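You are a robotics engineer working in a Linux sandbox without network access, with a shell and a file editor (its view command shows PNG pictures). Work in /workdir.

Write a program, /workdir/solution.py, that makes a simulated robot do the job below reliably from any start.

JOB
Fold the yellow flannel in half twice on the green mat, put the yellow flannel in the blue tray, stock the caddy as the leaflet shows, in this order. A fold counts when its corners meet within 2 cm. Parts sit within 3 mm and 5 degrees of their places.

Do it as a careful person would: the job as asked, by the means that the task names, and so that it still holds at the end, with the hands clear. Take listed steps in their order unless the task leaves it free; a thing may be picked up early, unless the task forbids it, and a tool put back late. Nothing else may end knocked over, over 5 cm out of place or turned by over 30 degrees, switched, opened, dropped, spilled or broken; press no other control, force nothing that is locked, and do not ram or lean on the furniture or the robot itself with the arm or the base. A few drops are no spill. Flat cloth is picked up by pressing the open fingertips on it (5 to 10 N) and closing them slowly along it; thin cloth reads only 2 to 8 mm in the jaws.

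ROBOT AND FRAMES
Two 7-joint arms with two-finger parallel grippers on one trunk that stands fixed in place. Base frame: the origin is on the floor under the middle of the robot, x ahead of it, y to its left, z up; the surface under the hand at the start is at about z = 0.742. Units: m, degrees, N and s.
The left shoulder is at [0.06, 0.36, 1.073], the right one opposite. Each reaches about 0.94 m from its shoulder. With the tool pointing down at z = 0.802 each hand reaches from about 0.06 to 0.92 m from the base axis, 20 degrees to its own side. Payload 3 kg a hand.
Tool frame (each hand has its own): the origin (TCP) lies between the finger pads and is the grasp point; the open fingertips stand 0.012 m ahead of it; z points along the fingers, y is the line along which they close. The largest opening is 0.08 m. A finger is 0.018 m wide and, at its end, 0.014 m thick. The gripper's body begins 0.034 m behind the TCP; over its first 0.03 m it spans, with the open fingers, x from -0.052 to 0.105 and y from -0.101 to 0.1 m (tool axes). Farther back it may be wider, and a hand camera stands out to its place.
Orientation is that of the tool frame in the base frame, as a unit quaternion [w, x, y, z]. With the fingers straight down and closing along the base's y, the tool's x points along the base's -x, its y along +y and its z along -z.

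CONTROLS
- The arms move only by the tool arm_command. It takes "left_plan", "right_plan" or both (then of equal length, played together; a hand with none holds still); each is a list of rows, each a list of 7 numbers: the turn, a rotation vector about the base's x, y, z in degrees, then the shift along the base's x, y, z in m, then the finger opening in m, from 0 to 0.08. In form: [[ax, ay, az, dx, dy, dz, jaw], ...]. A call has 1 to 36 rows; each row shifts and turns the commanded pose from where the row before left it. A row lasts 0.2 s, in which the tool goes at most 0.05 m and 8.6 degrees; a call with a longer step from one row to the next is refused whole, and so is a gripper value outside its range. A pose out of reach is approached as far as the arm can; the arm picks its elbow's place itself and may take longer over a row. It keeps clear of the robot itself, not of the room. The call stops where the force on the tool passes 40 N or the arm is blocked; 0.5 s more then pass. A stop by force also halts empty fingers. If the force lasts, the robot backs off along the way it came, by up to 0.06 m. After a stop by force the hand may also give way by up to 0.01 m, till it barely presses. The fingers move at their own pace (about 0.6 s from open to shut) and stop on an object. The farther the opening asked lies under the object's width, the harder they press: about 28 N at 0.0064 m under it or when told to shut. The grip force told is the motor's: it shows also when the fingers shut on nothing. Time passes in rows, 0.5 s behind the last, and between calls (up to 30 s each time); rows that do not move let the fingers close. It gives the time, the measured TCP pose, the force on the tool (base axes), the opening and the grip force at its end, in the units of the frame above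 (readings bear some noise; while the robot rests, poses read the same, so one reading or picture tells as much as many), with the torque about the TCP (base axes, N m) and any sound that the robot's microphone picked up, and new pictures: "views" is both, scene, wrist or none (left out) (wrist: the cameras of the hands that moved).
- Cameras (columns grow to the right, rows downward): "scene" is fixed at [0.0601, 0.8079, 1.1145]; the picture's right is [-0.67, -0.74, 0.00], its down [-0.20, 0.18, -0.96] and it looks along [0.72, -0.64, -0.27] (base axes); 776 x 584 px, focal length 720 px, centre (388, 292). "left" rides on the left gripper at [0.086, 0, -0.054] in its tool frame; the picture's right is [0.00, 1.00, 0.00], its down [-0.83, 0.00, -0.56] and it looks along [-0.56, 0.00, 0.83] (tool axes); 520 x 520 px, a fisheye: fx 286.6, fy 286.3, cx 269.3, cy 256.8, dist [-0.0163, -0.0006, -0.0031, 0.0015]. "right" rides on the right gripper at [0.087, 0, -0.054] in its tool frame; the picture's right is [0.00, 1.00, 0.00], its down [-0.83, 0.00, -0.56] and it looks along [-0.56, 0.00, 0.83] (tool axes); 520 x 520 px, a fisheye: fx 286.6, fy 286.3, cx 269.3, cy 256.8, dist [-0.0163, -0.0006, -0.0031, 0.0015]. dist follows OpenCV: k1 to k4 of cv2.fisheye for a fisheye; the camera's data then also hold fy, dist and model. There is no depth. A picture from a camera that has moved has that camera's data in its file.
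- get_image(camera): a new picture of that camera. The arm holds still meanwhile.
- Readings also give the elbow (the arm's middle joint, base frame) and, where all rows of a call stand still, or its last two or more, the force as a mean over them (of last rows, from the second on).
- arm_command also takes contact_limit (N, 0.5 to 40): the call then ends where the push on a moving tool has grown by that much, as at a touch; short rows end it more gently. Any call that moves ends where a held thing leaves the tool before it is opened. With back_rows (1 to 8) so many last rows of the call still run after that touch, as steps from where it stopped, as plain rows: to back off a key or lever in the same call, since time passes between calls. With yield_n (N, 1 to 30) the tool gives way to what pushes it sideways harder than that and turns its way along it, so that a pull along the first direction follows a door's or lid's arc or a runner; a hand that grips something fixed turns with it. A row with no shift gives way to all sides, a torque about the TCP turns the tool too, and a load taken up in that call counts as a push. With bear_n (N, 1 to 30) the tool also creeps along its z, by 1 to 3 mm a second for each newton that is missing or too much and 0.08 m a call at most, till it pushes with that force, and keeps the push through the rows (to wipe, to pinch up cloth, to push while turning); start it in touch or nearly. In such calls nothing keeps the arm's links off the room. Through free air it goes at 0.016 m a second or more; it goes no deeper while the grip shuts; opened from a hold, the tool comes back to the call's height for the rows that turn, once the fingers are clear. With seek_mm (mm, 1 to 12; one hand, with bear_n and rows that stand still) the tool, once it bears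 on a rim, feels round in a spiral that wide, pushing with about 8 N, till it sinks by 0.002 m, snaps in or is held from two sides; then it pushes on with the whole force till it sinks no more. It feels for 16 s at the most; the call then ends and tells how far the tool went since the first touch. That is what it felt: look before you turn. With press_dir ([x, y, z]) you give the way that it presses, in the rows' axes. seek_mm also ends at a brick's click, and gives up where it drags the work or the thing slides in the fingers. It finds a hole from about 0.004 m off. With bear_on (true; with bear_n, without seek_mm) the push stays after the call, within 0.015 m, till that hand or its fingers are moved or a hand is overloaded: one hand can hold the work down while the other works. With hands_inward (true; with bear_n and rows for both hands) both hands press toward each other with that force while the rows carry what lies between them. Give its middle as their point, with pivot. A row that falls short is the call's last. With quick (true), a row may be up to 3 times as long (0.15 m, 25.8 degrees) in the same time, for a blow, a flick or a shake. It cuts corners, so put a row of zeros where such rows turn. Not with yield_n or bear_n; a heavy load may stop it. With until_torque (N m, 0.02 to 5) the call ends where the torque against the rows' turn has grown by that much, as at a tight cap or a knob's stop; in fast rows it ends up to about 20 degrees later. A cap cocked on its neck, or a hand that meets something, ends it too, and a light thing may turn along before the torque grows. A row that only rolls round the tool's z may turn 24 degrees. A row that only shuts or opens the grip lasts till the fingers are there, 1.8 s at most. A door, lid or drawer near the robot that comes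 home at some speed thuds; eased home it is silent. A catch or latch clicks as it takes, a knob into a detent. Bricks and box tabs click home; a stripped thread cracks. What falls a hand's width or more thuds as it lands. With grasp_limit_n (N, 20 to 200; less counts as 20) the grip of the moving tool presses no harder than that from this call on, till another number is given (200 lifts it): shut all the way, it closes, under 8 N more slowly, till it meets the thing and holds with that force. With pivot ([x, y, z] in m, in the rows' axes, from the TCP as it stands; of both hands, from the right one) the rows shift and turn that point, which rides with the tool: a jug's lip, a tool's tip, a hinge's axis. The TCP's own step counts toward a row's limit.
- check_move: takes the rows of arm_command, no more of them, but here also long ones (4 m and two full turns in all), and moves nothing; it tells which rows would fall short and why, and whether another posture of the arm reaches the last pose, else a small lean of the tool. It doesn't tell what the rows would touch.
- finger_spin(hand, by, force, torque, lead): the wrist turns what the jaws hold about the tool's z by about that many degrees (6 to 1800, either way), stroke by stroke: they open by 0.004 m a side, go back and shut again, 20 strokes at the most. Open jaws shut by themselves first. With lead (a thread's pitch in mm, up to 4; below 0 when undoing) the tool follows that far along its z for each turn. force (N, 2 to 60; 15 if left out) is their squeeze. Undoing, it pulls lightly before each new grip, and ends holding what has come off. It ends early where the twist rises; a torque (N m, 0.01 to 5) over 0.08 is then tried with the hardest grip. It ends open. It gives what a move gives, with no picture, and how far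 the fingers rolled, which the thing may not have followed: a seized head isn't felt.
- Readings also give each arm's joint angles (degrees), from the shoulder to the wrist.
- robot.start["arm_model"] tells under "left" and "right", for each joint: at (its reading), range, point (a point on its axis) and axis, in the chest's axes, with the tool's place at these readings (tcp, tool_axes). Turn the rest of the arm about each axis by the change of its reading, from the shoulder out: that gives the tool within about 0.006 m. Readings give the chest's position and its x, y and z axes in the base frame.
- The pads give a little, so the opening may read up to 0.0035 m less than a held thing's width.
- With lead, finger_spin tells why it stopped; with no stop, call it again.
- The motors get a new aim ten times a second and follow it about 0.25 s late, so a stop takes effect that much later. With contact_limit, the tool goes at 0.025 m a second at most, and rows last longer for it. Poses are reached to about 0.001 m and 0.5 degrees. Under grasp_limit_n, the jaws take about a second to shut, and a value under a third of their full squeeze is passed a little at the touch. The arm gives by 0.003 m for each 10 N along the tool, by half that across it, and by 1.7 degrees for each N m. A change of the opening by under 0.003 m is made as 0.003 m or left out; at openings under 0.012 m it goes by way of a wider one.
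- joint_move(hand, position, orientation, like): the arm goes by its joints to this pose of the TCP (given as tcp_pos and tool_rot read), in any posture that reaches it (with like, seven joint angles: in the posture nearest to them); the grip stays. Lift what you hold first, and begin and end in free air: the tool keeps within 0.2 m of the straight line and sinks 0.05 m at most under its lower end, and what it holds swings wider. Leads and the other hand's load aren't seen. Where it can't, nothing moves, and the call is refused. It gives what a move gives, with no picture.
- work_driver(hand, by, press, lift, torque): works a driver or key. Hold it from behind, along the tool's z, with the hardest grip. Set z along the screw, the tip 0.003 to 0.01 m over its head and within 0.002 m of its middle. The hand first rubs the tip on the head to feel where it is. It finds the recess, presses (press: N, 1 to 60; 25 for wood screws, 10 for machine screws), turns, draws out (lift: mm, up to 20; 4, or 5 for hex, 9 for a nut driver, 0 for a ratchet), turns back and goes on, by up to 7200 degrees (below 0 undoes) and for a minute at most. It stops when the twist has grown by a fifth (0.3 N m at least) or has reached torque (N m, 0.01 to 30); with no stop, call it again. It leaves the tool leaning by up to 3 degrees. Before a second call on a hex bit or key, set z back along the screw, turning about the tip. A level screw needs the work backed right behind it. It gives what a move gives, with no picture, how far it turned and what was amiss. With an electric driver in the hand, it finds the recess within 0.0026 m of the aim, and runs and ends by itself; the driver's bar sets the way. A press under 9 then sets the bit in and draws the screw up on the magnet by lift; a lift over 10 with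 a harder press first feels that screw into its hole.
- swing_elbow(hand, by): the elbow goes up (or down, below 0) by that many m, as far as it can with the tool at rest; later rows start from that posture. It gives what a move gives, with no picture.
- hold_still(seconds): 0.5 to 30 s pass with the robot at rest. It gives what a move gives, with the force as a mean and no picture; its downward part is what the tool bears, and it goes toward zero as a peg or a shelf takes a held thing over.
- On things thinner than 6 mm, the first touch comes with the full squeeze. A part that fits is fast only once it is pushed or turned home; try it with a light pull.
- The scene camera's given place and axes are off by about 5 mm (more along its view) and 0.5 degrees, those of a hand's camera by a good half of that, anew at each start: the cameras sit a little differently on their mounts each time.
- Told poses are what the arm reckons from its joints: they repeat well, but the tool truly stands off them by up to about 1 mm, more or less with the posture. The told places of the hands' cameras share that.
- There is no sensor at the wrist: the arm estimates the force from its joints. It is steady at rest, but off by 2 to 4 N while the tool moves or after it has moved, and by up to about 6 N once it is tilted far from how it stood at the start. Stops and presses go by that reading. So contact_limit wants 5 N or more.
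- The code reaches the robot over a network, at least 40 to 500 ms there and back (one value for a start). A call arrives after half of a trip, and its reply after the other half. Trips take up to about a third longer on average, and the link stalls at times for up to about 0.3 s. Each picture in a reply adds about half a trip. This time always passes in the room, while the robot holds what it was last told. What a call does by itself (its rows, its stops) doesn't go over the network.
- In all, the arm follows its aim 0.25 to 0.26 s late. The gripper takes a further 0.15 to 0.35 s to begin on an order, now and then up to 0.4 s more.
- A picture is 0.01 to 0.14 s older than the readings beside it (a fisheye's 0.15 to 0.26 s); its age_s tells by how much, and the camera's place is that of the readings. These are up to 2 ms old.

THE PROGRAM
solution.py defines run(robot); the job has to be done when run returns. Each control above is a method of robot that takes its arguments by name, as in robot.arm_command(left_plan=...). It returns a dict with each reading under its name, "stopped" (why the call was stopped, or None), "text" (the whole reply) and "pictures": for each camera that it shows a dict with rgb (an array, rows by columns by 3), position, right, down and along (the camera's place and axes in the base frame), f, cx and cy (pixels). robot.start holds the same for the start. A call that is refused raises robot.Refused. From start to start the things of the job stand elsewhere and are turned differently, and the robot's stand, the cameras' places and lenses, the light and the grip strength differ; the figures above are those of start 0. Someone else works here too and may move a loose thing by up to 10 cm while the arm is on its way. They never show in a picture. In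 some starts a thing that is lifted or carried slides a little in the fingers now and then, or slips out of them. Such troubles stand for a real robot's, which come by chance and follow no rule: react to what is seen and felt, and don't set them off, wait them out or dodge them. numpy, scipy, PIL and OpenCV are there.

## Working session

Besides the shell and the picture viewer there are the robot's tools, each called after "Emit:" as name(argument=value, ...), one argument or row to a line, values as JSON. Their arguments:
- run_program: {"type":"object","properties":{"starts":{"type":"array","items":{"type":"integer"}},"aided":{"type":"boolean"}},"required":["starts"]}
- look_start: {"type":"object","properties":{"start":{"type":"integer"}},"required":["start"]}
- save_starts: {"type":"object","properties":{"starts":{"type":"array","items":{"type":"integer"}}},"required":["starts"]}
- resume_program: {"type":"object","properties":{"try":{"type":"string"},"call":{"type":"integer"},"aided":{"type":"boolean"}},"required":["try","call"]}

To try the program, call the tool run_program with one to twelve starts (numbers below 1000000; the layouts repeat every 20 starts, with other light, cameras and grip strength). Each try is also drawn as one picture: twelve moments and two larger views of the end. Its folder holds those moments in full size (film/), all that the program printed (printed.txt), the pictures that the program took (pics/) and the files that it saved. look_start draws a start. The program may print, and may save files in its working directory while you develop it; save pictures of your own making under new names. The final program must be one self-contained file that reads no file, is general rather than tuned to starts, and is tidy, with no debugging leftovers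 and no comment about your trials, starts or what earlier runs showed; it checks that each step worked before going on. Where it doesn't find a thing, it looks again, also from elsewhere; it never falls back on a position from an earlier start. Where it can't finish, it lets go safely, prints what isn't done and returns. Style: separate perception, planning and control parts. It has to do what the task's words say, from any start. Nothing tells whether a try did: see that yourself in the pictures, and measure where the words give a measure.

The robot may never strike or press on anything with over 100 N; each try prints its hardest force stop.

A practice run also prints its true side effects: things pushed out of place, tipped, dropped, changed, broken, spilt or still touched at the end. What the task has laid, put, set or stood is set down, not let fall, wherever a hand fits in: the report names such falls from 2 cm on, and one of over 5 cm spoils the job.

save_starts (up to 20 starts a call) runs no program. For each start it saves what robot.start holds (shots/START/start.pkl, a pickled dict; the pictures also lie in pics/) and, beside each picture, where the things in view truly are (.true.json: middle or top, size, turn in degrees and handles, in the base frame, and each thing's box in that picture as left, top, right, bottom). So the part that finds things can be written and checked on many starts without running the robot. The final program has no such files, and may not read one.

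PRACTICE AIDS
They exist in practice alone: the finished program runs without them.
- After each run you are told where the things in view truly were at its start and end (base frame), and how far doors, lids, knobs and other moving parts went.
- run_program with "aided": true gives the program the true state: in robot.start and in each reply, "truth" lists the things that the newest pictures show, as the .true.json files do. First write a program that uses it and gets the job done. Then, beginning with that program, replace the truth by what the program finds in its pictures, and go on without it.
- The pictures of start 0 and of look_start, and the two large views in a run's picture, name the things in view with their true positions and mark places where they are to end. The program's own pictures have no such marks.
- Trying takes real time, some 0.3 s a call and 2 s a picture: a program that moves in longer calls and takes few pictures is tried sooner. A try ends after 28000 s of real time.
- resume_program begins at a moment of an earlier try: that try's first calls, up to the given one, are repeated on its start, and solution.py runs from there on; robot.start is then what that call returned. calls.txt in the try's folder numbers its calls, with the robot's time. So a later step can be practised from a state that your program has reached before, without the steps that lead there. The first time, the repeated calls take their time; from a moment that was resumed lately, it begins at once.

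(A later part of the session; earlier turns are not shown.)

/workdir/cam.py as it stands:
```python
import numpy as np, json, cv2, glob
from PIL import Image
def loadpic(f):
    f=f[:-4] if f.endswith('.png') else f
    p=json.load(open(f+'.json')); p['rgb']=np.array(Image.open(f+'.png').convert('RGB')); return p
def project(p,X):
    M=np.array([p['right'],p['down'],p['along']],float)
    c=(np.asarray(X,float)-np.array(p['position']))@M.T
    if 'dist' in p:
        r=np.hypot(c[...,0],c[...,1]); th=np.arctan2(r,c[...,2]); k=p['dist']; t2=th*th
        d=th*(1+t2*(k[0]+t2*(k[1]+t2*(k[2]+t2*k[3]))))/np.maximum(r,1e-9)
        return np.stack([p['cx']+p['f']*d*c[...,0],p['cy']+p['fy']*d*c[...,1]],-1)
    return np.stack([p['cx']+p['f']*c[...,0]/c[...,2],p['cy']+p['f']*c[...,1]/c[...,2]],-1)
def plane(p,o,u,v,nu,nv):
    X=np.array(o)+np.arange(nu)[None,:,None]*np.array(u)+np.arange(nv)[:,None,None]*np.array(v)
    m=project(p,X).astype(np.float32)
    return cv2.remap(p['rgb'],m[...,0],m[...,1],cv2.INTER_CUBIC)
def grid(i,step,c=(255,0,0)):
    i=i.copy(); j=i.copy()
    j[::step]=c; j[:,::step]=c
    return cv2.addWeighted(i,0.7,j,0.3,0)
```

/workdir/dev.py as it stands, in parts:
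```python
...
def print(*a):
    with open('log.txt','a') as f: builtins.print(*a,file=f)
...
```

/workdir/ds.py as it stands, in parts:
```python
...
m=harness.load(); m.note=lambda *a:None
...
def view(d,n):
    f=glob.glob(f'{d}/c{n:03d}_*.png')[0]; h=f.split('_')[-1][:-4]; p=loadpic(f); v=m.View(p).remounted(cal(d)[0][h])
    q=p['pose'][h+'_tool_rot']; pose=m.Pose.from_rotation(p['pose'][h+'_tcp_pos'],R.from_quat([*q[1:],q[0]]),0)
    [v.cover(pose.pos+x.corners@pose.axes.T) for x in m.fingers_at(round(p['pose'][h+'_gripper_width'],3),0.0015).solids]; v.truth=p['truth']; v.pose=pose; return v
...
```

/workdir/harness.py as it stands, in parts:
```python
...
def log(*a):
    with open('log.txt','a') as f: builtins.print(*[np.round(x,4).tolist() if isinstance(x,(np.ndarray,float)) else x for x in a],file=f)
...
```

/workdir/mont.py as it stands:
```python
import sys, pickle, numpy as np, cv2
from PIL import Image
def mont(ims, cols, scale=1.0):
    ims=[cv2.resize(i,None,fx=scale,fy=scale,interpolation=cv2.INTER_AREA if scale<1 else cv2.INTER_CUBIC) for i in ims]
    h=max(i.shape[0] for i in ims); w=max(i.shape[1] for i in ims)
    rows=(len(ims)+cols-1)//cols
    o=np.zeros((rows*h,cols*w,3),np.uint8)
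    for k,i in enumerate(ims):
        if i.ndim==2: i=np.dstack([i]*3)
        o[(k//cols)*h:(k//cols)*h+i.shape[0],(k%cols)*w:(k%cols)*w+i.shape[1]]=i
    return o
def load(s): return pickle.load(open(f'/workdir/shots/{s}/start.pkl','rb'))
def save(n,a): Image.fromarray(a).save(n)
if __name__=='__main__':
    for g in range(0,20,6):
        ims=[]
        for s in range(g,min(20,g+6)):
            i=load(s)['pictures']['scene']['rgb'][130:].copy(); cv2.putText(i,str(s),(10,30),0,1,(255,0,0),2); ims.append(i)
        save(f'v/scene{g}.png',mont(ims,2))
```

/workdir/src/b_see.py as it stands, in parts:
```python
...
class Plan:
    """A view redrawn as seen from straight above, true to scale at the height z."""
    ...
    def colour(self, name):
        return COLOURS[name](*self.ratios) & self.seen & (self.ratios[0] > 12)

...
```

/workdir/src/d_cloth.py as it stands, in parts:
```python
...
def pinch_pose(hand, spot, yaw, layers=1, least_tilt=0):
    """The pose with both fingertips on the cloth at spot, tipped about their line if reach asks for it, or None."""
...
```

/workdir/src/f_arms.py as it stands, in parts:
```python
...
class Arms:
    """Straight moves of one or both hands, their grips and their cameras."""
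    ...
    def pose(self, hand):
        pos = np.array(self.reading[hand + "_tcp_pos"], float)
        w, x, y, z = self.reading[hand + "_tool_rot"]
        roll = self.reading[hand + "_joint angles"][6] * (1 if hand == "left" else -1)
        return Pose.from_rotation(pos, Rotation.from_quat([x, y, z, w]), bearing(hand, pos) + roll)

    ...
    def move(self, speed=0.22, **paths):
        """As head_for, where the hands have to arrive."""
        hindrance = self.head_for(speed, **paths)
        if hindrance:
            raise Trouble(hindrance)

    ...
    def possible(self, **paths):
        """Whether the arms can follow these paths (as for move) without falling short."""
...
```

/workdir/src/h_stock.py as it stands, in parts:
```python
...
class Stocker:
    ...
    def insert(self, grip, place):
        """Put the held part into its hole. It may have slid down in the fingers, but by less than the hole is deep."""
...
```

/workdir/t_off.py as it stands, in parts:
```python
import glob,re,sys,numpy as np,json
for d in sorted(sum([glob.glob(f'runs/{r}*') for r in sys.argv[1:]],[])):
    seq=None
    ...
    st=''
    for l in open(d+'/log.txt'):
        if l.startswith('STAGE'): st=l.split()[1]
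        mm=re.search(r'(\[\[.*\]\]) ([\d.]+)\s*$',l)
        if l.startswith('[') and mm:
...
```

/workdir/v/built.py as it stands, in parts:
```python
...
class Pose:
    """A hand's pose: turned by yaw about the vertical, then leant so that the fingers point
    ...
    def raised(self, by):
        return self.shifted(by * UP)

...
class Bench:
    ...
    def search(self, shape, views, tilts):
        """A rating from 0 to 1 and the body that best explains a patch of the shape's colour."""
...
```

View /workdir/v/a.png

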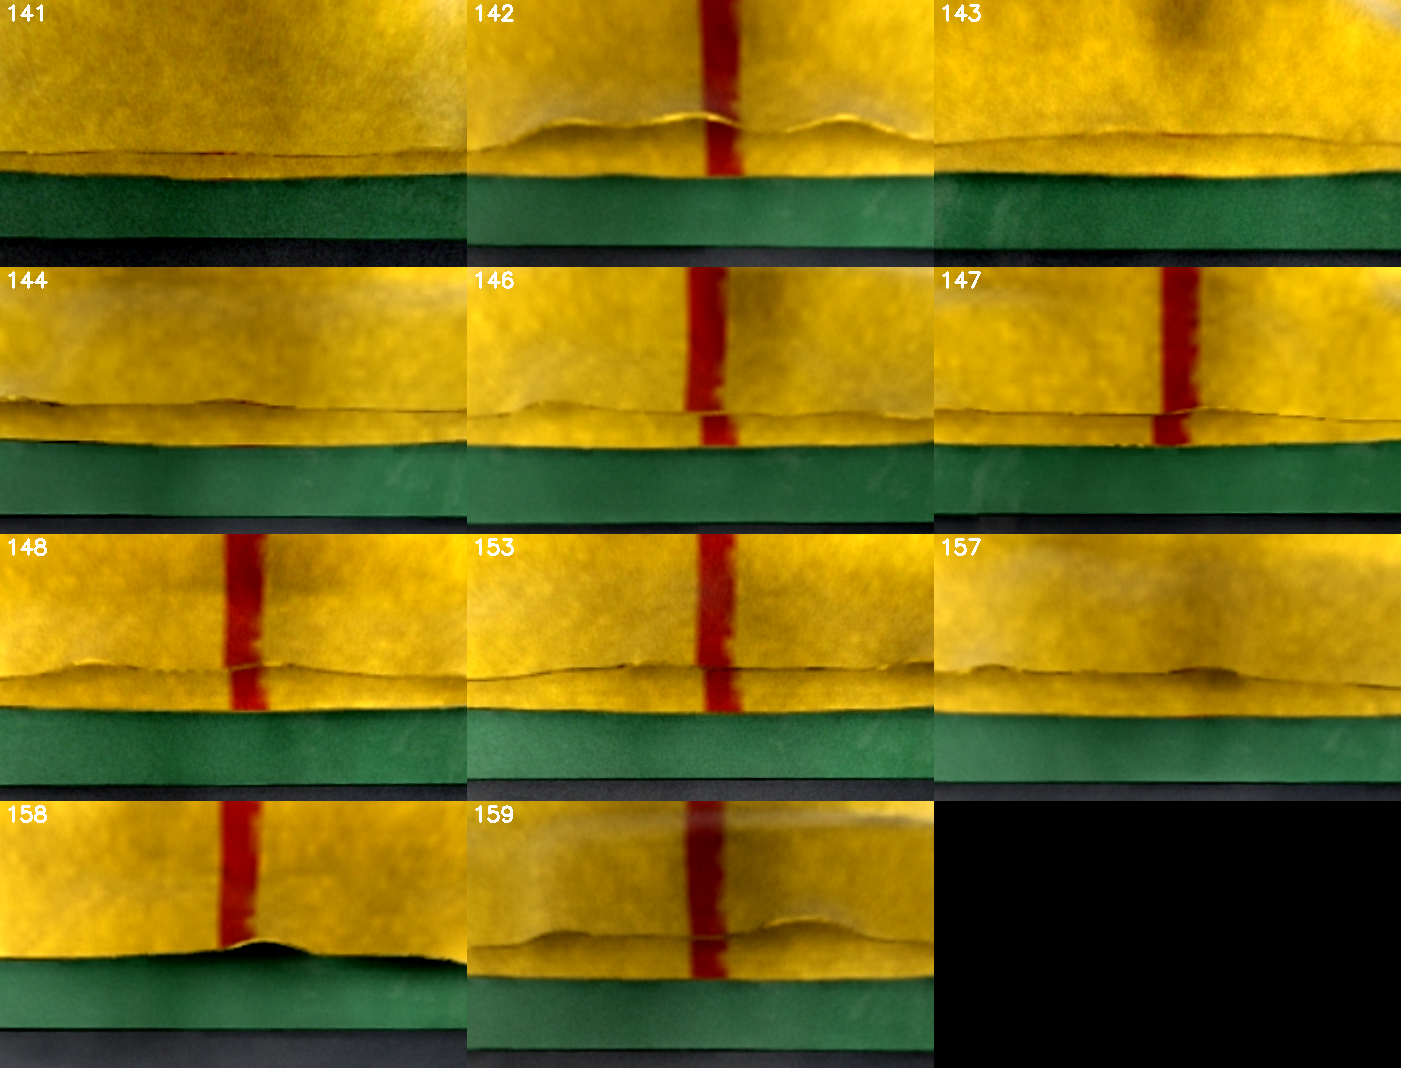

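```bash
cd /workdir; cat ds.py; cat > t_c.py <<'E'
from ds import *
import sys,re,json,glob
ims=[]
for d in sorted(sum([glob.glob(f'runs/{r}*') for r in sys.argv[2:]],[])):
    st=''
    for l in open(d+'/log.txt'):
        if l.startswith('STAGE'): st=l.split()[1]
        mm=re.search(r'(\[\[.*\]\]) ([\d.]+)\s*$',l)
        if l.startswith('[') and mm:
            if st==sys.argv[1]:
                C=np.array(json.loads(mm[1])); g=np.linalg.norm(C[:,None]-C[None],axis=-1).max()*1000; n=int(l[1:l.index(']')])
                if g<70:
                    v=view(d,n); c=C.mean(0)[:2]; P=m.Plan(v,c+(-0.03,-0.075),c+(0.075,0.03),0.746,0.0003); i=P.image; gr=i.mean(-1); lo,hi=np.percentile(gr[P.colour('yellow')],(2,99.5))
                    i=np.clip((i-0.6*lo)/(hi-0.6*lo)*170,0,255).astype(np.uint8).copy()
                    for p in C: cv2.circle(i,tuple(int(x) for x in((p[:2]-P.low)/P.step)[::-1]),2,(255,0,255),-1)
                    i=i[::-1,::-1].copy(); cv2.putText(i,f"{d[5:].replace('start','')} {g:.0f}",(5,20),0,0.6,(255,255,255),2); ims.append(i)
            st=''
save('v/a.png',mont(ims,5))
E
python3 t_c.py second 062 057
```

```text
"""The caddy data set."""
import harness, glob, os, pickle, numpy as np, cv2
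from cam import loadpic
from mont import mont, save
from scipy.spatial.transform import Rotation as R
m=harness.load(); m.note=lambda *a:None
STARTS=[0,3,5,7,8,9,11,12,13,14,17,18]
def cal(d):
    c=d+'/cal2.pkl'
    if not os.path.exists(c):
        views={h:[m.View(loadpic(f)) for f in np.array(sorted(glob.glob(f'{d}/c0*_{h}.png')))[[0,1,3] if '047' in d else [0,1,2]]] for h in m.HANDS}
        mounts,mat=m.calibrate(views,m.find_mat(views['right'][0])); pickle.dump((mounts,mat.middle,mat.yaw),open(c,'wb'))
    mo,c,y=pickle.load(open(c,'rb')); return mo,m.Rectangle(c,m.MAT_SIZE,y)
def view(d,n):
    f=glob.glob(f'{d}/c{n:03d}_*.png')[0]; h=f.split('_')[-1][:-4]; p=loadpic(f); v=m.View(p).remounted(cal(d)[0][h])
    q=p['pose'][h+'_tool_rot']; pose=m.Pose.from_rotation(p['pose'][h+'_tcp_pos'],R.from_quat([*q[1:],q[0]]),0)
    [v.cover(pose.pos+x.corners@pose.axes.T) for x in m.fingers_at(round(p['pose'][h+'_gripper_width'],3),0.0015).solids]; v.truth=p['truth']; v.pose=pose; return v
S={p.name:p for p in m.PARTS}
NAMES={'polish bottle':'bottle','large felt bob':'orange bob','small felt bob':'grey bob'}
def truth(v):
    out={}
    for t in v.truth:
        if t['name'] in NAMES: sh=S[NAMES[t['name']]]
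        elif t['name']=='compound bar':
            l,a,b=m.colour_ratios(v.sample(np.array([[*t['centre'][:2],0.79]]))[0]); sh=S[('red' if a>0.4 else 'blue' if b>0.25 else 'white')+' bar']
        elif t['name']=='polishing caddy': sh=m.CADDY
        else: continue
        out[sh.name]=m.Body.standing(sh,[*t['centre'][:2],t['foot_top_z'][0] if sh is not m.CADDY else t['centre'][2]-0.016],t['yaw'])
    return out
def overlay(v,bodies,k=2,others=(),box=None):
    i=cv2.resize(v.rgb,None,fx=k,fy=k,interpolation=cv2.INTER_CUBIC)
    for b in bodies:
        pl,_=b.edges_seen(v,[o for o in list(others)+list(bodies) if o is not b])
        for p in v.project(b.world(pl)): cv2.circle(i,tuple(int(round(x*4)) for x in (p+0.5)*k-0.5),3,(255,0,255),-1,cv2.LINE_AA,2)
    if box is not None:
        u,w=(v.project(box[0])*k).astype(int); h=box[1]*k; i=np.pad(i,((h,h),(h,h),(0,0)))[w:w+2*h,u:u+2*h]
    return i
```

View /workdir/v/a.png

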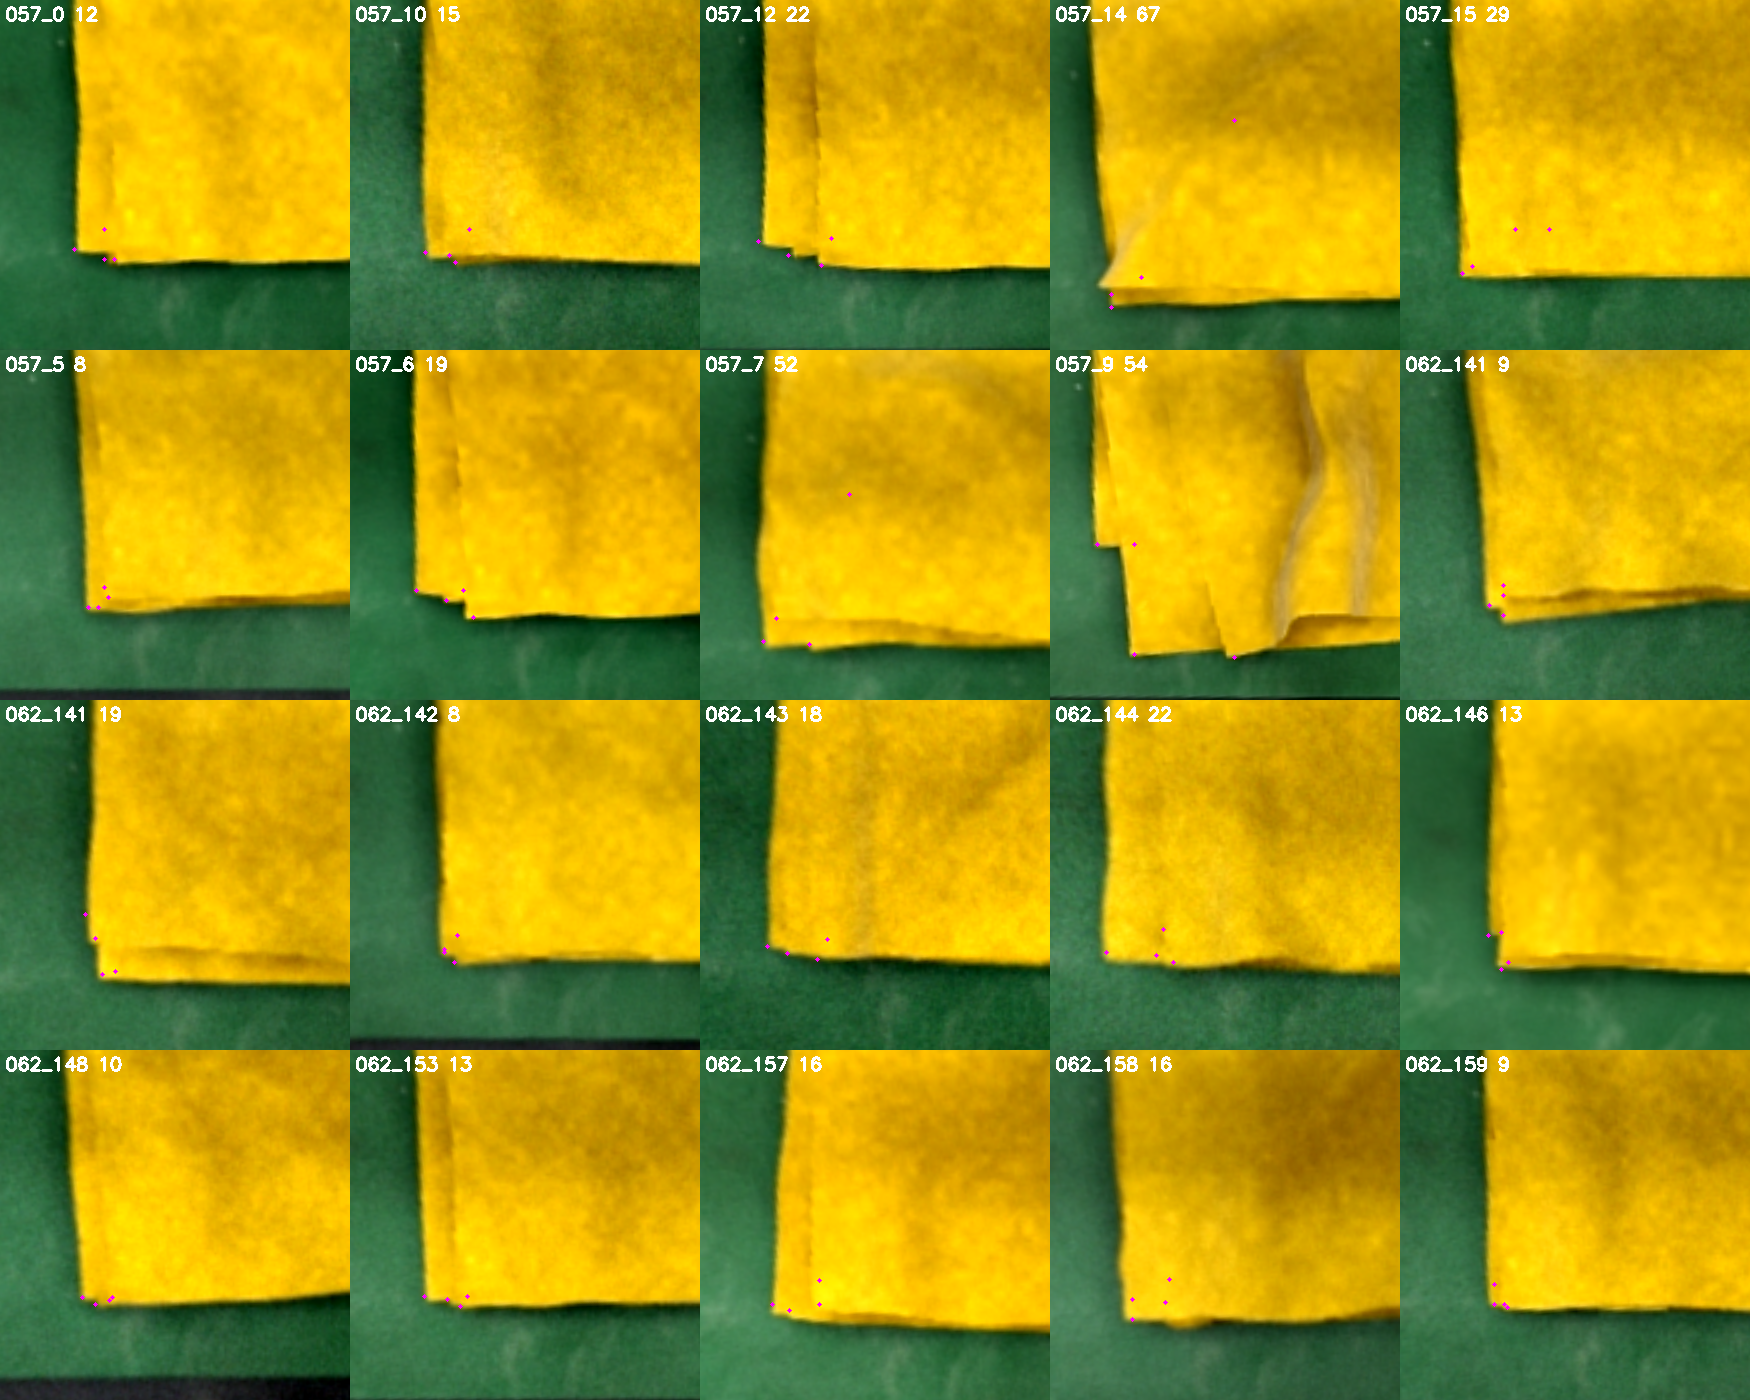

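```bash
cd /workdir; cat > solution.py <<'E'
import sys; sys.path.insert(0,'/workdir')
import harness, numpy as np
def f(m,p):
    A=m.Arms(p); Z=m.MAT_Z; log=harness.log
    import os; s=int(os.getcwd().split('start')[-1])
    x,y={7:(0.6305,-0.113),17:(0.627,-0.056),3:(0.585,-0.213),6:(0.585,0.044),1:(0.58,-0.105)}[s]
    A.move(right=m.Pose(np.array([x+0.09,y-0.24,Z+0.17]),180),left=m.Pose(np.array([x,y+0.2,Z+0.17])))
    A.move(left=m.Pose(np.array([x,y,Z+0.12]),0,np.array([24.,0])))
    for lean in ((24,0),(24,-8),(24,-15),(32,0),(32,-10),(15,-15)):
        L=m.Pose(np.array([x,y,0.7726]),0,np.array(lean,float)); R0=A.pose('right'); out=[]
        for dx in (0.146,0.135):
            R=m.pinch_pose('right',np.array([x+dx,y]),180,2); best=None
            for dz in (0.03,0.02,0.01,0,-0.01,-0.02,-0.035):
                if A.possible(left=[L,L,L],right=[R0,R.raised(0.07),R.raised(dz)]): best=dz
                else: break
            out.append((dx,best,np.round(R.lean).tolist()))
        print(lean,out)
def run(robot): harness.run(robot,f)
E
```

```text
(no output)
```

Emit:
run_program(
  starts=[7,17,3,1],
  aided=true,
)

```text
start 7: the program ran to its end; ended at 19 s after 65 calls; force stops 0; side effects: none; picture: runs/063_start7/film.png
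truly, at the start (base frame, m): yellow flannel middle [0.751, -0.152, 0.761], its own corners [[0.78, -0.047, 0.743], [0.808, -0.159, 0.743], [0.64, -0.212, 0.744], [0.755, -0.175, 0.782]], 24% lying open; green mat top [0.808, -0.12, 0.742], turned -90.0 degrees; tray top [0.778, -0.46, 0.744], turned -90.0 degrees; polishing caddy middle [0.823, 0.228, 0.756], turned -77.0 degrees; polish bottle middle [0.628, 0.389, 0.783], turned -106.0 degrees; large felt bob middle [0.646, 0.148, 0.771], turned 20.0 degrees; small felt bob middle [0.944, 0.241, 0.773], turned 164.0 degrees; compound bar middle [0.711, 0.234, 0.767], turned -72.0 degrees; compound bar middle [0.801, 0.442, 0.767], turned -80.0 degrees; compound bar middle [0.625, 0.231, 0.767], turned 88.0 degrees
truly, at the end (base frame, m): yellow flannel middle [0.751, -0.152, 0.761], its own corners [[0.78, -0.047, 0.743], [0.808, -0.159, 0.743], [0.64, -0.212, 0.744], [0.755, -0.175, 0.782]], 24% lying open; green mat top [0.808, -0.12, 0.742], turned -90.0 degrees; tray top [0.778, -0.46, 0.744], turned -90.0 degrees; polishing caddy middle [0.823, 0.228, 0.756], turned -77.0 degrees; polish bottle middle [0.628, 0.389, 0.783], turned -106.0 degrees; large felt bob middle [0.646, 0.148, 0.771], turned 20.0 degrees; small felt bob middle [0.944, 0.241, 0.773], turned 164.0 degrees; compound bar middle [0.711, 0.234, 0.767], turned -72.0 degrees; compound bar middle [0.801, 0.442, 0.767], turned -80.0 degrees; compound bar middle [0.625, 0.231, 0.767], turned 88.0 degrees; blue tray middle [0.778, -0.46, 0.755], turned -90.0 degrees
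(24, 0) [(0.146, 0.01, [0.0, -0.0]), (0.135, 0.02, [0.0, -0.0])]
(24, -8) [(0.146, -0.01, [0.0, -0.0]), (0.135, 0.01, [0.0, -0.0])]
(24, -15) [(0.146, -0.02, [0.0, -0.0]), (0.135, -0.01, [0.0, -0.0])]
(32, 0) [(0.146, -0.035, [0.0, -0.0]), (0.135, -0.02, [0.0, -0.0])]
(32, -10) [(0.146, -0.035, [0.0, -0.0]), (0.135, -0.035, [0.0, -0.0])]
(15, -15) [(0.146, 0.02, [0.0, -0.0]), (0.135, 0.03, [0.0, -0.0])]

start 17: the program ran to its end; ended at 20 s after 67 calls; force stops 0; side effects: none; picture: runs/063_start17/film.png
truly, at the start (base frame, m): yellow flannel middle [0.725, -0.003, 0.762], its own corners [[0.748, 0.111, 0.743], [0.765, -0.02, 0.744], [0.655, -0.112, 0.743], [0.722, -0.035, 0.79]], 22% lying open; green mat top [0.808, -0.02, 0.742], turned -90.0 degrees; tray top [0.778, -0.36, 0.744], turned -90.0 degrees; polishing caddy middle [0.848, 0.315, 0.756], turned -90.0 degrees; polish bottle middle [0.695, 0.213, 0.783], turned -130.0 degrees; large felt bob middle [0.627, 0.394, 0.771], turned 10.0 degrees; small felt bob middle [0.633, 0.268, 0.773], turned -6.0 degrees; compound bar middle [0.737, 0.423, 0.767], turned 62.0 degrees; compound bar middle [0.649, 0.538, 0.767], turned -84.0 degrees; compound bar middle [0.956, 0.318, 0.767], turned -178.0 degrees; blue tray middle [0.778, -0.36, 0.755], turned -90.0 degrees
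truly, at the end (base frame, m): yellow flannel middle [0.725, -0.003, 0.762], its own corners [[0.748, 0.111, 0.743], [0.765, -0.02, 0.744], [0.655, -0.112, 0.743], [0.722, -0.035, 0.79]], 22% lying open; green mat top [0.808, -0.02, 0.742], turned -90.0 degrees; tray top [0.778, -0.36, 0.744], turned -90.0 degrees; polishing caddy middle [0.848, 0.315, 0.756], turned -90.0 degrees; polish bottle middle [0.695, 0.213, 0.783], turned -130.0 degrees; large felt bob middle [0.627, 0.394, 0.771], turned 10.0 degrees; small felt bob middle [0.633, 0.268, 0.773], turned -6.0 degrees; compound bar middle [0.737, 0.423, 0.767], turned 62.0 degrees; compound bar middle [0.649, 0.538, 0.767], turned -84.0 degrees; compound bar middle [0.956, 0.318, 0.767], turned -178.0 degrees; blue tray middle [0.778, -0.36, 0.755], turned -90.0 degrees
(24, 0) [(0.146, 0.01, [0.0, -0.0]), (0.135, 0.02, [0.0, -0.0])]
(24, -8) [(0.146, -0.01, [0.0, -0.0]), (0.135, 0, [0.0, -0.0])]
(24, -15) [(0.146, -0.02, [0.0, -0.0]), (0.135, -0.02, [0.0, -0.0])]
(32, 0) [(0.146, -0.035, [0.0, -0.0]), (0.135, -0.02, [0.0, -0.0])]
(32, -10) [(0.146, -0.035, [0.0, -0.0]), (0.135, -0.035, [0.0, -0.0])]
(15, -15) [(0.146, 0.02, [0.0, -0.0]), (0.135, 0.03, [0.0, -0.0])]

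start 3: the program ran to its end; ended at 13 s after 80 calls; force stops 0; side effects: none; picture: runs/063_start3/film.png
truly, at the start (base frame, m): yellow flannel middle [0.774, -0.187, 0.764], its own corners [[0.724, -0.105, 0.743], [0.807, -0.16, 0.743], [0.736, -0.298, 0.748], [0.801, -0.217, 0.789]], 19% lying open; green mat top [0.758, -0.22, 0.742], turned -90.0 degrees; tray top [0.728, -0.56, 0.744], turned -90.0 degrees; polishing caddy middle [0.876, 0.14, 0.756], turned 16.0 degrees; polish bottle middle [0.796, -0.055, 0.785], turned 86.0 degrees; large felt bob middle [0.587, 0.169, 0.771], turned -169.0 degrees; small felt bob middle [0.643, 0.046, 0.773], turned 98.0 degrees; compound bar middle [0.702, 0.322, 0.767], turned 159.0 degrees; compound bar middle [0.59, 0.096, 0.767], turned -178.0 degrees; compound bar middle [0.705, 0.156, 0.767], turned 56.0 degrees; blue tray middle [0.728, -0.56, 0.755], turned -90.0 degrees
truly, at the end (base frame, m): yellow flannel middle [0.774, -0.187, 0.764], its own corners [[0.724, -0.105, 0.743], [0.807, -0.16, 0.743], [0.736, -0.298, 0.748], [0.801, -0.217, 0.789]], 19% lying open; green mat top [0.758, -0.22, 0.742], turned -90.0 degrees; tray top [0.728, -0.56, 0.744], turned -90.0 degrees; polishing caddy middle [0.876, 0.14, 0.756], turned 16.0 degrees; polish bottle middle [0.796, -0.055, 0.785], turned 86.0 degrees; large felt bob middle [0.587, 0.169, 0.771], turned -169.0 degrees; small felt bob middle [0.643, 0.046, 0.773], turned 98.0 degrees; compound bar middle [0.702, 0.322, 0.767], turned 159.0 degrees; compound bar middle [0.59, 0.096, 0.767], turned -178.0 degrees; compound bar middle [0.705, 0.156, 0.767], turned 56.0 degrees; blue tray middle [0.728, -0.56, 0.755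], turned -90.0 degrees
(24, 0) [(0.146, -0.035, [0.0, -0.0]), (0.135, -0.035, [0.0, -0.0])]
(24, -8) [(0.146, -0.035, [0.0, -0.0]), (0.135, -0.035, [0.0, -0.0])]
(24, -15) [(0.146, -0.035, [0.0, -0.0]), (0.135, -0.035, [0.0, -0.0])]
(32, 0) [(0.146, -0.035, [0.0, -0.0]), (0.135, -0.035, [0.0, -0.0])]
(32, -10) [(0.146, -0.035, [0.0, -0.0]), (0.135, -0.035, [0.0, -0.0])]
(15, -15) [(0.146, 0.01, [0.0, -0.0]), (0.135, 0.01, [0.0, -0.0])]

start 1: the program ran to its end; ended at 47 s after 81 calls; force stops 0; side effects: none; picture: runs/063_start1/film.png
truly, at the start (base frame, m): yellow flannel middle [0.737, -0.068, 0.761], its own corners [[0.763, 0.04, 0.743], [0.795, -0.071, 0.743], [0.637, -0.129, 0.745], [0.743, -0.106, 0.778]], 22% lying open; green mat top [0.758, -0.07, 0.742], turned -90.0 degrees; tray top [0.728, -0.41, 0.744], turned -90.0 degrees; polishing caddy middle [0.856, 0.32, 0.756], turned -123.0 degrees; polish bottle middle [0.579, 0.296, 0.783], turned -93.0 degrees; large felt bob middle [0.609, 0.374, 0.771], turned 51.0 degrees; small felt bob middle [0.713, 0.341, 0.773], turned -143.0 degrees; compound bar middle [0.681, 0.428, 0.767], turned -44.0 degrees; compound bar middle [0.585, 0.437, 0.767], turned -4.0 degrees; compound bar middle [0.612, 0.193, 0.767], turned -172.0 degrees; blue tray middle [0.728, -0.41, 0.755], turned -90.0 degrees
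truly, at the end (base frame, m): yellow flannel middle [0.737, -0.068, 0.761], its own corners [[0.763, 0.04, 0.743], [0.795, -0.071, 0.743], [0.637, -0.129, 0.745], [0.743, -0.106, 0.778]], 22% lying open; green mat top [0.758, -0.07, 0.742], turned -90.0 degrees; tray top [0.728, -0.41, 0.744], turned -90.0 degrees; polishing caddy middle [0.856, 0.32, 0.756], turned -123.0 degrees; polish bottle middle [0.579, 0.296, 0.783], turned -93.0 degrees; large felt bob middle [0.609, 0.374, 0.771], turned 51.0 degrees; small felt bob middle [0.713, 0.341, 0.773], turned -143.0 degrees; compound bar middle [0.681, 0.428, 0.767], turned -44.0 degrees; compound bar middle [0.585, 0.437, 0.767], turned -4.0 degrees; compound bar middle [0.612, 0.193, 0.767], turned -172.0 degrees; blue tray middle [0.728, -0.41, 0.755], turned -90.0 degrees
(24, 0) [(0.146, -0.02, [0.0, -0.0]), (0.135, -0.01, [0.0, -0.0])]
(24, -8) [(0.146, -0.035, [0.0, -0.0]), (0.135, -0.01, [0.0, -0.0])]
(24, -15) [(0.146, -0.035, [0.0, -0.0]), (0.135, -0.035, [0.0, -0.0])]
(32, 0) [(0.146, -0.035, [0.0, -0.0]), (0.135, -0.035, [0.0, -0.0])]
(32, -10) [(0.146, -0.035, [0.0, -0.0]), (0.135, -0.035, [0.0, -0.0])]
(15, -15) [(0.146, -0.01, [0.0, -0.0]), (0.135, 0, [0.0, -0.0])]
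```

```bash
cd /workdir; cat src/b_see.py
```

```text
# ======================================================================================
# Perception: cameras and colours
# ======================================================================================

SHARP_EDGE = 0.5        # of the root of brightness, for each pixel


class View:
    """A picture with its camera, white-balanced and held as brightness and two log colour ratios."""

    def __init__(self, picture):
        self.rgb = np.asarray(picture["rgb"])
        self.position = np.array(picture["position"], float)
        told = np.array([picture["right"], picture["down"], picture["along"]], float)
        self.axes = Rotation.from_matrix(told).as_matrix()
        self.focal = np.array([picture["f"], picture.get("fy", picture["f"])], float)
        self.centre = np.array([picture["cx"], picture["cy"]], float)
        self.dist = np.array(picture["dist"], float) if "dist" in picture else None
        self.image = self._balanced(self.rgb)
        self.free = self._open_field()

    @staticmethod
    def _balanced(rgb):
        image = rgb.astype(np.float32) + 2
        light, red, blue = colour_ratios(cv2.blur(image, (5, 5))[40:330:4, 60:-60:4])
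        grey = (np.abs(red) < 0.16) & (np.abs(blue + 0.03) < 0.2) & (light > 25) & (light < 130)
        if grey.sum() > 150:
            image *= np.exp([-np.median(red[grey]), 0, -np.median(blue[grey])]).astype(np.float32)
        return image

    def remounted(self, mount):
        """The same view from a camera that sits off its told place: a turn and a shift in its own axes."""
        view = copy.copy(self)
        view.position = self.position + mount[3:] @ self.axes
        view.axes = Rotation.from_rotvec(mount[:3], degrees=True).as_matrix().T @ self.axes
        return view

    def sample(self, points):
        """The colours at points in space."""
        pixels = self.project(points)
        return np.stack([ndimage.map_coordinates(self.image[..., k], [pixels[..., 1], pixels[..., 0]], order=1,
                                                 mode="nearest") for k in range(3)], -1)

    @cached_property
    def _slopes(self):
        smooth = cv2.GaussianBlur(np.sqrt(self.image), (0, 0), 0.7)
        return np.stack(np.gradient(smooth, axis=(1, 0)), -1).reshape(*smooth.shape[:2], 6)

    def slopes(self, pixels):
        """How fast each colour changes at pixels, to the right and downward."""
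        return np.stack([ndimage.map_coordinates(self._slopes[..., k], [pixels[..., 1], pixels[..., 0]], order=1, mode="nearest")
                         for k in range(6)], -1).reshape(*pixels.shape[:-1], 3, 2)

    @cached_property
    def edge_maps(self):
        """For eight directions of its normal, how clear an edge there is near each pixel, from 0 to 1."""
        slopes = self._slopes.reshape(*self.rgb.shape, 2)
        return np.array([cv2.GaussianBlur(cv2.dilate(np.clip(np.linalg.norm(slopes @ heading(22.5 * k), axis=-1) / SHARP_EDGE - 0.3, 0, 1),
                                                     disc(1)), (0, 0), 1.0) for k in range(8)])

    def project(self, points):
        local = (np.asarray(points, float) - self.position) @ self.axes.T
        if self.dist is None:
            return self.centre + self.focal * local[..., :2] / np.maximum(local[..., 2:], 1e-6)
        radius = np.maximum(np.hypot(local[..., 0], local[..., 1]), 1e-9)
        return self.centre + self.focal * local[..., :2] * (self._bent(np.arctan2(radius, local[..., 2])) / radius)[..., None]

    def _bent(self, theta):
        t2, k = theta * theta, self.dist
        return theta * (1 + t2 * (k[0] + t2 * (k[1] + t2 * (k[2] + t2 * k[3]))))

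    def rays(self, pixels):
        flat = (np.asarray(pixels, float) - self.centre) / self.focal
        if self.dist is None:
            local = np.concatenate([flat, np.ones_like(flat[..., :1])], -1)
            return local / np.linalg.norm(local, axis=-1, keepdims=True) @ self.axes
        bent = np.maximum(np.linalg.norm(flat, axis=-1, keepdims=True), 1e-9)
        theta = bent
        for _ in range(4):
            theta = theta * bent / self._bent(theta)
        return np.concatenate([flat / bent * np.sin(theta), np.cos(theta)], -1) @ self.axes

    def on_plane(self, pixels, z):
        rays = self.rays(pixels)
        return self.position + rays * (z - self.position[2]) / np.minimum(rays[..., 2:], -1e-6)

    def _open_field(self):
        """Which pixels lie in the lens's circle and clear of the hand's own body."""
        dv, du = np.indices(self.rgb.shape[:2]) - self.centre[::-1, None, None]
        free = (np.hypot(du, dv) < 290) & (dv < 175 - 0.0009 * du ** 2)
        return np.pad(free[2:-2, 2:-2], 2).astype(np.uint8)

    def cover(self, corners):
        """Rule out the pixels behind a convex thing that rides in front of the camera."""
        cv2.fillConvexPoly(self.free, cv2.convexHull(np.round(self.project(corners)).astype(np.int32)), 0)

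    def cells(self, pixels):
        """The rows and columns nearest to pixels."""
        return tuple(np.clip(np.round(pixels[..., k]).astype(int), 0, self.rgb.shape[1 - k] - 1) for k in (1, 0))

    def shows(self, pixels):
        return self.free[self.cells(pixels)] > 0


def colour_ratios(image):
    """Brightness, log(red / green) and log(blue / green)."""
    return image.mean(-1), np.log(image[..., 0] / image[..., 1]), np.log(image[..., 2] / image[..., 1])


COLOURS = {
    "yellow": lambda light, red, blue: (red > -0.08) & (red < 0.42) & (blue < -0.32 - 1.3 * np.maximum(red, 0)),
    "warm": lambda light, red, blue: (red > -0.05) & (blue < -0.2 + 0.5 * np.maximum(red, 0)),
    "wood": lambda light, red, blue: (red > 0.1) & (red < 0.5) & (blue < -1.4 * red) & (blue > -0.25 - 1.6 * red),
    "orange": lambda light, red, blue: (red > 0.4) & (blue < -0.7 * red) & (blue > -1.6 * red),
    "red": lambda light, red, blue: (red > 0.45) & (blue > -0.55 * red),
    "blue": lambda light, red, blue: (red < -0.15) & (blue > 0.25),
    "green": lambda light, red, blue: (red < -0.17) & (blue < -0.08),
}


class Plan:
    """A view redrawn as seen from straight above, true to scale at the height z."""

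    def __init__(self, view, low, high, z, step=0.001):
        self.low, self.step = np.asarray(low, float), step
        shape = np.round((np.asarray(high) - self.low) / step).astype(int)
        grid = self.low + step * np.moveaxis(np.indices(shape), 0, -1)
        pixels = view.project(np.dstack([grid, np.full(shape, z)])).astype(np.float32)
        self.seen = view.shows(pixels)
        self.image = cv2.remap(view.image, pixels[..., 0], pixels[..., 1], cv2.INTER_LINEAR,
                               borderMode=cv2.BORDER_REPLICATE)
        self.ratios = colour_ratios(cv2.GaussianBlur(self.image, (0, 0), 0.0008 / step))

    def colour(self, name):
        return COLOURS[name](*self.ratios) & self.seen & (self.ratios[0] > 12)

    def places(self, cells):
        return self.low + self.step * np.asarray(cells, float)

    def sample(self, grid, places):
        cells = (np.asarray(places) - self.low) / self.step
        return ndimage.map_coordinates(grid.astype(np.float32), np.moveaxis(cells, -1, 0), order=1, cval=0.0)

    def outline(self, mask):
        """The anticlockwise outline of a mask's largest patch, in even steps."""
        contours, _ = cv2.findContours(mask.astype(np.uint8), cv2.RETR_EXTERNAL, cv2.CHAIN_APPROX_NONE)
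        points = self.places(max(contours, key=cv2.contourArea)[:, 0, ::-1])
        if cv2.contourArea(points.astype(np.float32), oriented=True) < 0:
            points = points[::-1]
        points = ndimage.gaussian_filter1d(points, 1.0, axis=0, mode="wrap")
        walked = np.concatenate([[0], np.cumsum(np.linalg.norm(np.diff(points, axis=0), axis=1))])
        even = np.arange(0, walked[-1], 0.001)
        return np.column_stack([np.interp(even, walked, points[:, k]) for k in (0, 1)])


def softened(errors):
    """Residuals whose squares grow only linearly beyond 1, so that outliers count little."""
    return np.sign(errors) * np.sqrt(2 * (np.sqrt(1 + errors ** 2) - 1))


def largest(mask):
    labels, count = ndimage.label(mask)
    if count == 0:
        return mask
    return labels == 1 + np.argmax(np.bincount(labels.ravel())[1:])


def disc(radius):
    return cv2.getStructuringElement(cv2.MORPH_ELLIPSE, (2 * radius + 1, 2 * radius + 1))


def opened(mask, radius):
    return cv2.morphologyEx(mask.astype(np.uint8), cv2.MORPH_OPEN, disc(radius)) > 0


def closed(mask, radius):
    return cv2.morphologyEx(mask.astype(np.uint8), cv2.MORPH_CLOSE, disc(radius)) > 0


def grown(mask, radius):
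    return cv2.dilate(mask.astype(np.uint8), disc(radius)) > 0


@dataclass(frozen=True, eq=False)
class Rectangle:
    middle: np.ndarray
    size: np.ndarray        # along the axis at yaw, and across it
    yaw: float

    @staticmethod
    def around(points):
        """The smallest rectangle round some points, with its yaw within 45 degrees of x."""
        middle, size, yaw = cv2.minAreaRect((np.asarray(points) * 1000).astype(np.float32))
        swapped = round((yaw - wrap(yaw, 90)) / 90) % 2
        return Rectangle(np.array(middle) / 1000, np.array(size[::-1] if swapped else size) / 1000, wrap(yaw, 90))

    def place(self, along, across):
        return self.middle + turn2d(self.yaw) @ [along, across]

    def local(self, places):
        return (np.asarray(places) - self.middle) @ turn2d(self.yaw)

    def outside_by(self, places):
        """How far places lie outside the rectangle; below 0 inside."""
        return (np.abs(self.local(places)) - self.size / 2).max(-1)

    @property
    def corners(self):
        return np.array([self.place(*(self.size / 2 * s)) for s in ((-1, -1), (1, -1), (1, 1), (-1, 1))])


def find_mat(view):
    """The green mat's rectangle, or None unless the view shows all of it."""
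    plan = Plan(view, (0.35, -0.75), (1.2, 0.65), MAT_Z, 0.002)
    patch = largest(opened(plan.colour("green"), 5))
    if patch.sum() * plan.step ** 2 < 0.06:
        return None
    mat = Rectangle.around(plan.places(np.argwhere(patch)))
    return mat if np.all(mat.size > 0.36) and np.all(mat.size < 0.48) else None


def mat_shows(view, place):
    """Whether the mat, in light or shade, is what the view shows at a place."""
    _, red, _ = colour_ratios(Plan(view, place - 0.003, place + 0.003, MAT_Z).image)
    note("mat shows", np.median(red))
    return np.median(red) < -0.05


MAT_SIZE = np.array([0.41, 0.42])
MOUNT_SPREAD = np.array([0.25, 0.25, 0.25, 0.0022, 0.0022, 0.004])      # how far off a hand's camera may sit
POSE_SPREAD = np.array([0.07, 0.07, 0.07, 0.0006, 0.0006, 0.0006])      # and the hand from its told pose
TRAY_SIDE, TRAY_TOP = 0.225, BENCH_Z + 0.03
SIDES = np.array([[1.0, 0.0], [0.0, 1.0], [-1.0, 0.0], [0.0, -1.0]])    # a rectangle's outward normals


def find_tray(view):
    """The blue tray's rim, or None unless the view shows about all of it."""
    plan = Plan(view, (0.35, -0.95), (1.2, 0.4), TRAY_TOP, 0.002)
    patch = largest(closed(opened(plan.colour("blue"), 2), 5))
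    if patch.sum() * plan.step ** 2 < 0.008:
        return None
    tray = Rectangle.around(plan.places(np.argwhere(patch)))
    return tray if np.all(np.abs(tray.size - TRAY_SIDE) < 0.05) else None


def mat_edges(view, mat):
    """For each side of the mat that shows: its normal, the pixels on it, and its height."""
    found, across = [], np.linspace(-0.012, 0.012, 49)
    for normal in SIDES:
        along = np.arange(-0.17, 0.17, 0.006)
        edge = normal * mat.size / 2 + along[:, None] * left_of(normal)
        z = BENCH_Z if mat.local(view.position[:2]) @ normal > mat.size @ np.abs(normal) / 2 else MAT_Z
        flat = mat.middle + (edge[:, None] + across[:, None] * normal) @ turn2d(mat.yaw).T
        points = np.dstack([flat, np.full(flat.shape[:2], z)])
        colours = view.sample(points)
        green = colours[..., 1] - colours[..., 0]
        inner, outer = green[:, :10].mean(1, keepdims=True), green[:, -10:].mean(1, keepdims=True)
        share = (green - outer) / np.maximum(inner - outer, 1)
        crossing = across[10] + (share[:, 10:-10].sum(1) - 0.5) * (across[1] - across[0])
        light, red, blue = colour_ratios(colours[:, -10:].mean(1))
        good = (view.shows(view.project(points)).all(1) & COLOURS["green"](*colour_ratios(colours[:, :10].mean(1)))
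                & (np.abs(red) < 0.14) & (np.abs(blue) < 0.2) & (share[:, :10].std(1) < 0.1) & (share[:, -10:].std(1) < 0.1)
                & (np.abs(share - 0.5).max(1) < 0.8) & (np.linalg.norm(points[:, 24] - view.position, axis=1) < 0.55))
        if good.sum() >= 8:
            on_edge = points[:, 24] + crossing[:, None] * at(turn2d(mat.yaw) @ normal, 0)
            found.append((normal, view.project(on_edge[good]), z))
    return found


def calibrate(views, mat):
    """How each hand's camera sits on its mount, and where the mat truly lies, from views (hand -> list) of it."""
    shots = [(hand, view) for hand in views for view in views[hand]]

    def unpack(values):
        offsets = values[3:].reshape(-1, 6)
        mounts = dict(zip(views, offsets[:len(views)] * MOUNT_SPREAD))
        fitted = [view.remounted(mounts[hand] + own * POSE_SPREAD) for (hand, view), own in zip(shots, offsets[len(views):])]
        return mounts, fitted, Rectangle(mat.middle + values[:2] / 1000, MAT_SIZE, mat.yaw + values[2] / 10)

    def misfit(values):
        _, fitted, guess = unpack(values)
        errors = [values[3:]]
        for view, edges in zip(fitted, measured):
            for normal, pixels, z in edges:
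                places = view.on_plane(pixels, z)
                off = guess.local(places[:, :2]) @ normal - guess.size @ np.abs(normal) / 2
                errors.append(softened(off / (0.0025 * np.linalg.norm(places - view.position, axis=1))))
        return np.concatenate(errors)

    values = np.zeros(3 + 6 * (len(views) + len(shots)))
    for _ in range(3):
        _, fitted, guess = unpack(values)
        measured = [mat_edges(view, guess) for view in fitted]
        values = optimize.least_squares(misfit, values, method="lm", max_nfev=5 * len(values)).x
    mounts, _, mat = unpack(values)
    return mounts, mat


# ======================================================================================
# Perception: the flannel
# ======================================================================================

FLANNEL_SIDE = 0.317     # of its silhouette
FLANNEL_Z = MAT_Z + 0.002


@dataclass(frozen=True, eq=False)
class Corner:
    """A corner of an outline, with the directions of its two edges and how far they run straight."""
    tip: np.ndarray
    ahead: np.ndarray       # anticlockwise along the outline
    back: np.ndarray
    run_ahead: float
    run_back: float

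    @property
    def angle(self):
        return float(np.degrees(np.arccos(np.clip(self.ahead @ self.back, -1, 1))))

    @property
    def inward(self):
        return unit(self.ahead + self.back)

    @property
    def square(self):
        return abs(self.angle - 90) < 14 and min(self.run_ahead, self.run_back) > 0.035


class Flannel:
    """The flannel's silhouette on the bench, as one view shows it."""

    def __init__(self, view, middle, z=FLANNEL_Z):
        self.view = view
        self.plan = plan = Plan(view, middle - (0.32, 0.52), middle + (0.32, 0.36), z)
        core = largest(closed(opened(plan.colour("yellow"), 2), 9))
        self.mask = ndimage.binary_fill_holes(largest(opened(plan.colour("warm") & grown(core, 6), 1)))
        self.area = self.mask.sum() * plan.step ** 2
        if self.area < 0.001:
            raise Trouble("the flannel is not in view")
        self.outline = plan.outline(self.mask)
        self.middle = plan.places(np.argwhere(self.mask).mean(0))
        self.depth = (ndimage.distance_transform_edt(self.mask) - ndimage.distance_transform_edt(~self.mask)) * plan.step

    def inside_by(self, places):
        return self.plan.sample(self.depth + 1, places) - 1

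    def farthest(self, direction):
        return self.outline[np.argmax(self.outline @ direction)]

    def corners(self):
        """The outline's sharp convex corners."""
        line, reach = self.outline, 18
        ahead, back = np.roll(line, -reach, 0) - line, np.roll(line, reach, 0) - line
        inner = np.degrees(np.arctan2(ahead[:, 0] * back[:, 1] - ahead[:, 1] * back[:, 0], (ahead * back).sum(1))) % 360
        peaks = np.flatnonzero((inner == ndimage.minimum_filter1d(inner, 2 * reach + 1, mode="wrap")) & (inner < 135))
        return [self._corner_at(index) for index in peaks]

    def _corner_at(self, index):
        edges = []
        for way in (1, -1):
            points = self.outline[(index + way * np.arange(4, 300)) % len(self.outline)]
            start = points[:28].mean(0)
            direction = unit(points[18:28].mean(0) - points[:10].mean(0))
            off = np.abs((points - start) @ left_of(direction)) > 0.002 + 0.1 * np.abs((points - start) @ direction)
            edges.append((start, direction, 0.004 + 0.001 * (np.argmax(off) if off.any() else len(off))))
        (p, u, run_u), (q, v, run_v) = edges
        tip = self.outline[index]
        if abs(u @ left_of(v)) > 0.5:
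            meeting = p + u * ((q - p) @ left_of(v)) / (u @ left_of(v))
            tip = meeting if np.linalg.norm(meeting - tip) < 0.006 else tip
        return Corner(tip, u, v, run_u, run_v)

    def outer_corner(self, direction):
        """The square corner that stands out farthest in this direction, or None."""
        direction = unit(direction)
        found = [c for c in self.corners() if c.square and c.inward @ direction < -0.5
                 and (self.farthest(direction) - c.tip) @ direction < 0.025]
        return max(found, key=lambda c: c.tip @ direction, default=None)

    def reach(self, start, direction, half_width=0.008):
        """How far the silhouette extends from start in a direction, within a narrow band."""
        offsets = self.outline - start
        band = np.abs(offsets @ left_of(direction)) < half_width
        return float((offsets[band] @ direction).max()) if band.any() else 0.0

    def spread_sheet(self):
        """The flannel's square if it lies open from its near edge to well past its middle, else None."""
        left, right = self.outer_corner([-1, 1]), self.outer_corner([-1, -1])
        if left is None or right is None:
            return None
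        side, across = np.linalg.norm(left.tip - right.tip), unit(left.tip - right.tip)
        sheet = Rectangle((left.tip + right.tip) / 2 - FLANNEL_SIDE / 2 * left_of(across), np.array([FLANNEL_SIDE, side]),
                          angle_of(across) - 90)
        depths, asides = np.arange(0.0, 0.205, 0.01) - FLANNEL_SIDE / 2, np.linspace(-side / 2, side / 2, 25)
        rim = ([sheet.place(depth, way * side / 2) for depth in depths for way in (-1, 1)]
               + [sheet.place(depths[0], aside) for aside in asides])
        gaps = self.inside_by(np.array(rim))
        note("sheet", side, sheet.yaw, gaps.min(), gaps.max(), left.tip, right.tip)
        if abs(side - FLANNEL_SIDE) < 0.012 and abs(sheet.yaw) < 15 and gaps.min() > -0.011 and gaps.max() < 0.008:
            return sheet
        return None

    def box(self):
        return Rectangle.around(self.outline)

    def is_folded(self, times, slack=0.0):
        """Whether the silhouette is the full rectangle of a flannel folded once or twice, with no layer standing out."""
        box = self.box()
        sides = np.array([FLANNEL_SIDE / 2, FLANNEL_SIDE / times])
        over = np.sort(box.size) - sides
        note("box", box.size, box.yaw, self.area / sides.prod(), self.area / box.size.prod())
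        return bool(np.all(over > -0.008 - slack) and np.all(over < 0.018 + slack) and self.area > (0.95 - 8 * slack) * sides.prod()
                    and self.area > (0.875 + 0.025 * times - 2 * slack) * box.size.prod())

    def lies_in(self, tray):
        """Whether all of the flannel shows within the tray's rim."""
        pixels = self.view.project(np.column_stack([self.outline, np.full(len(self.outline), FLANNEL_Z)]))
        note("inside", tray.outside_by(self.view.on_plane(pixels, TRAY_TOP)[:, :2]).max())
        return tray.outside_by(self.view.on_plane(pixels, TRAY_TOP)[:, :2]).max() < 0
```

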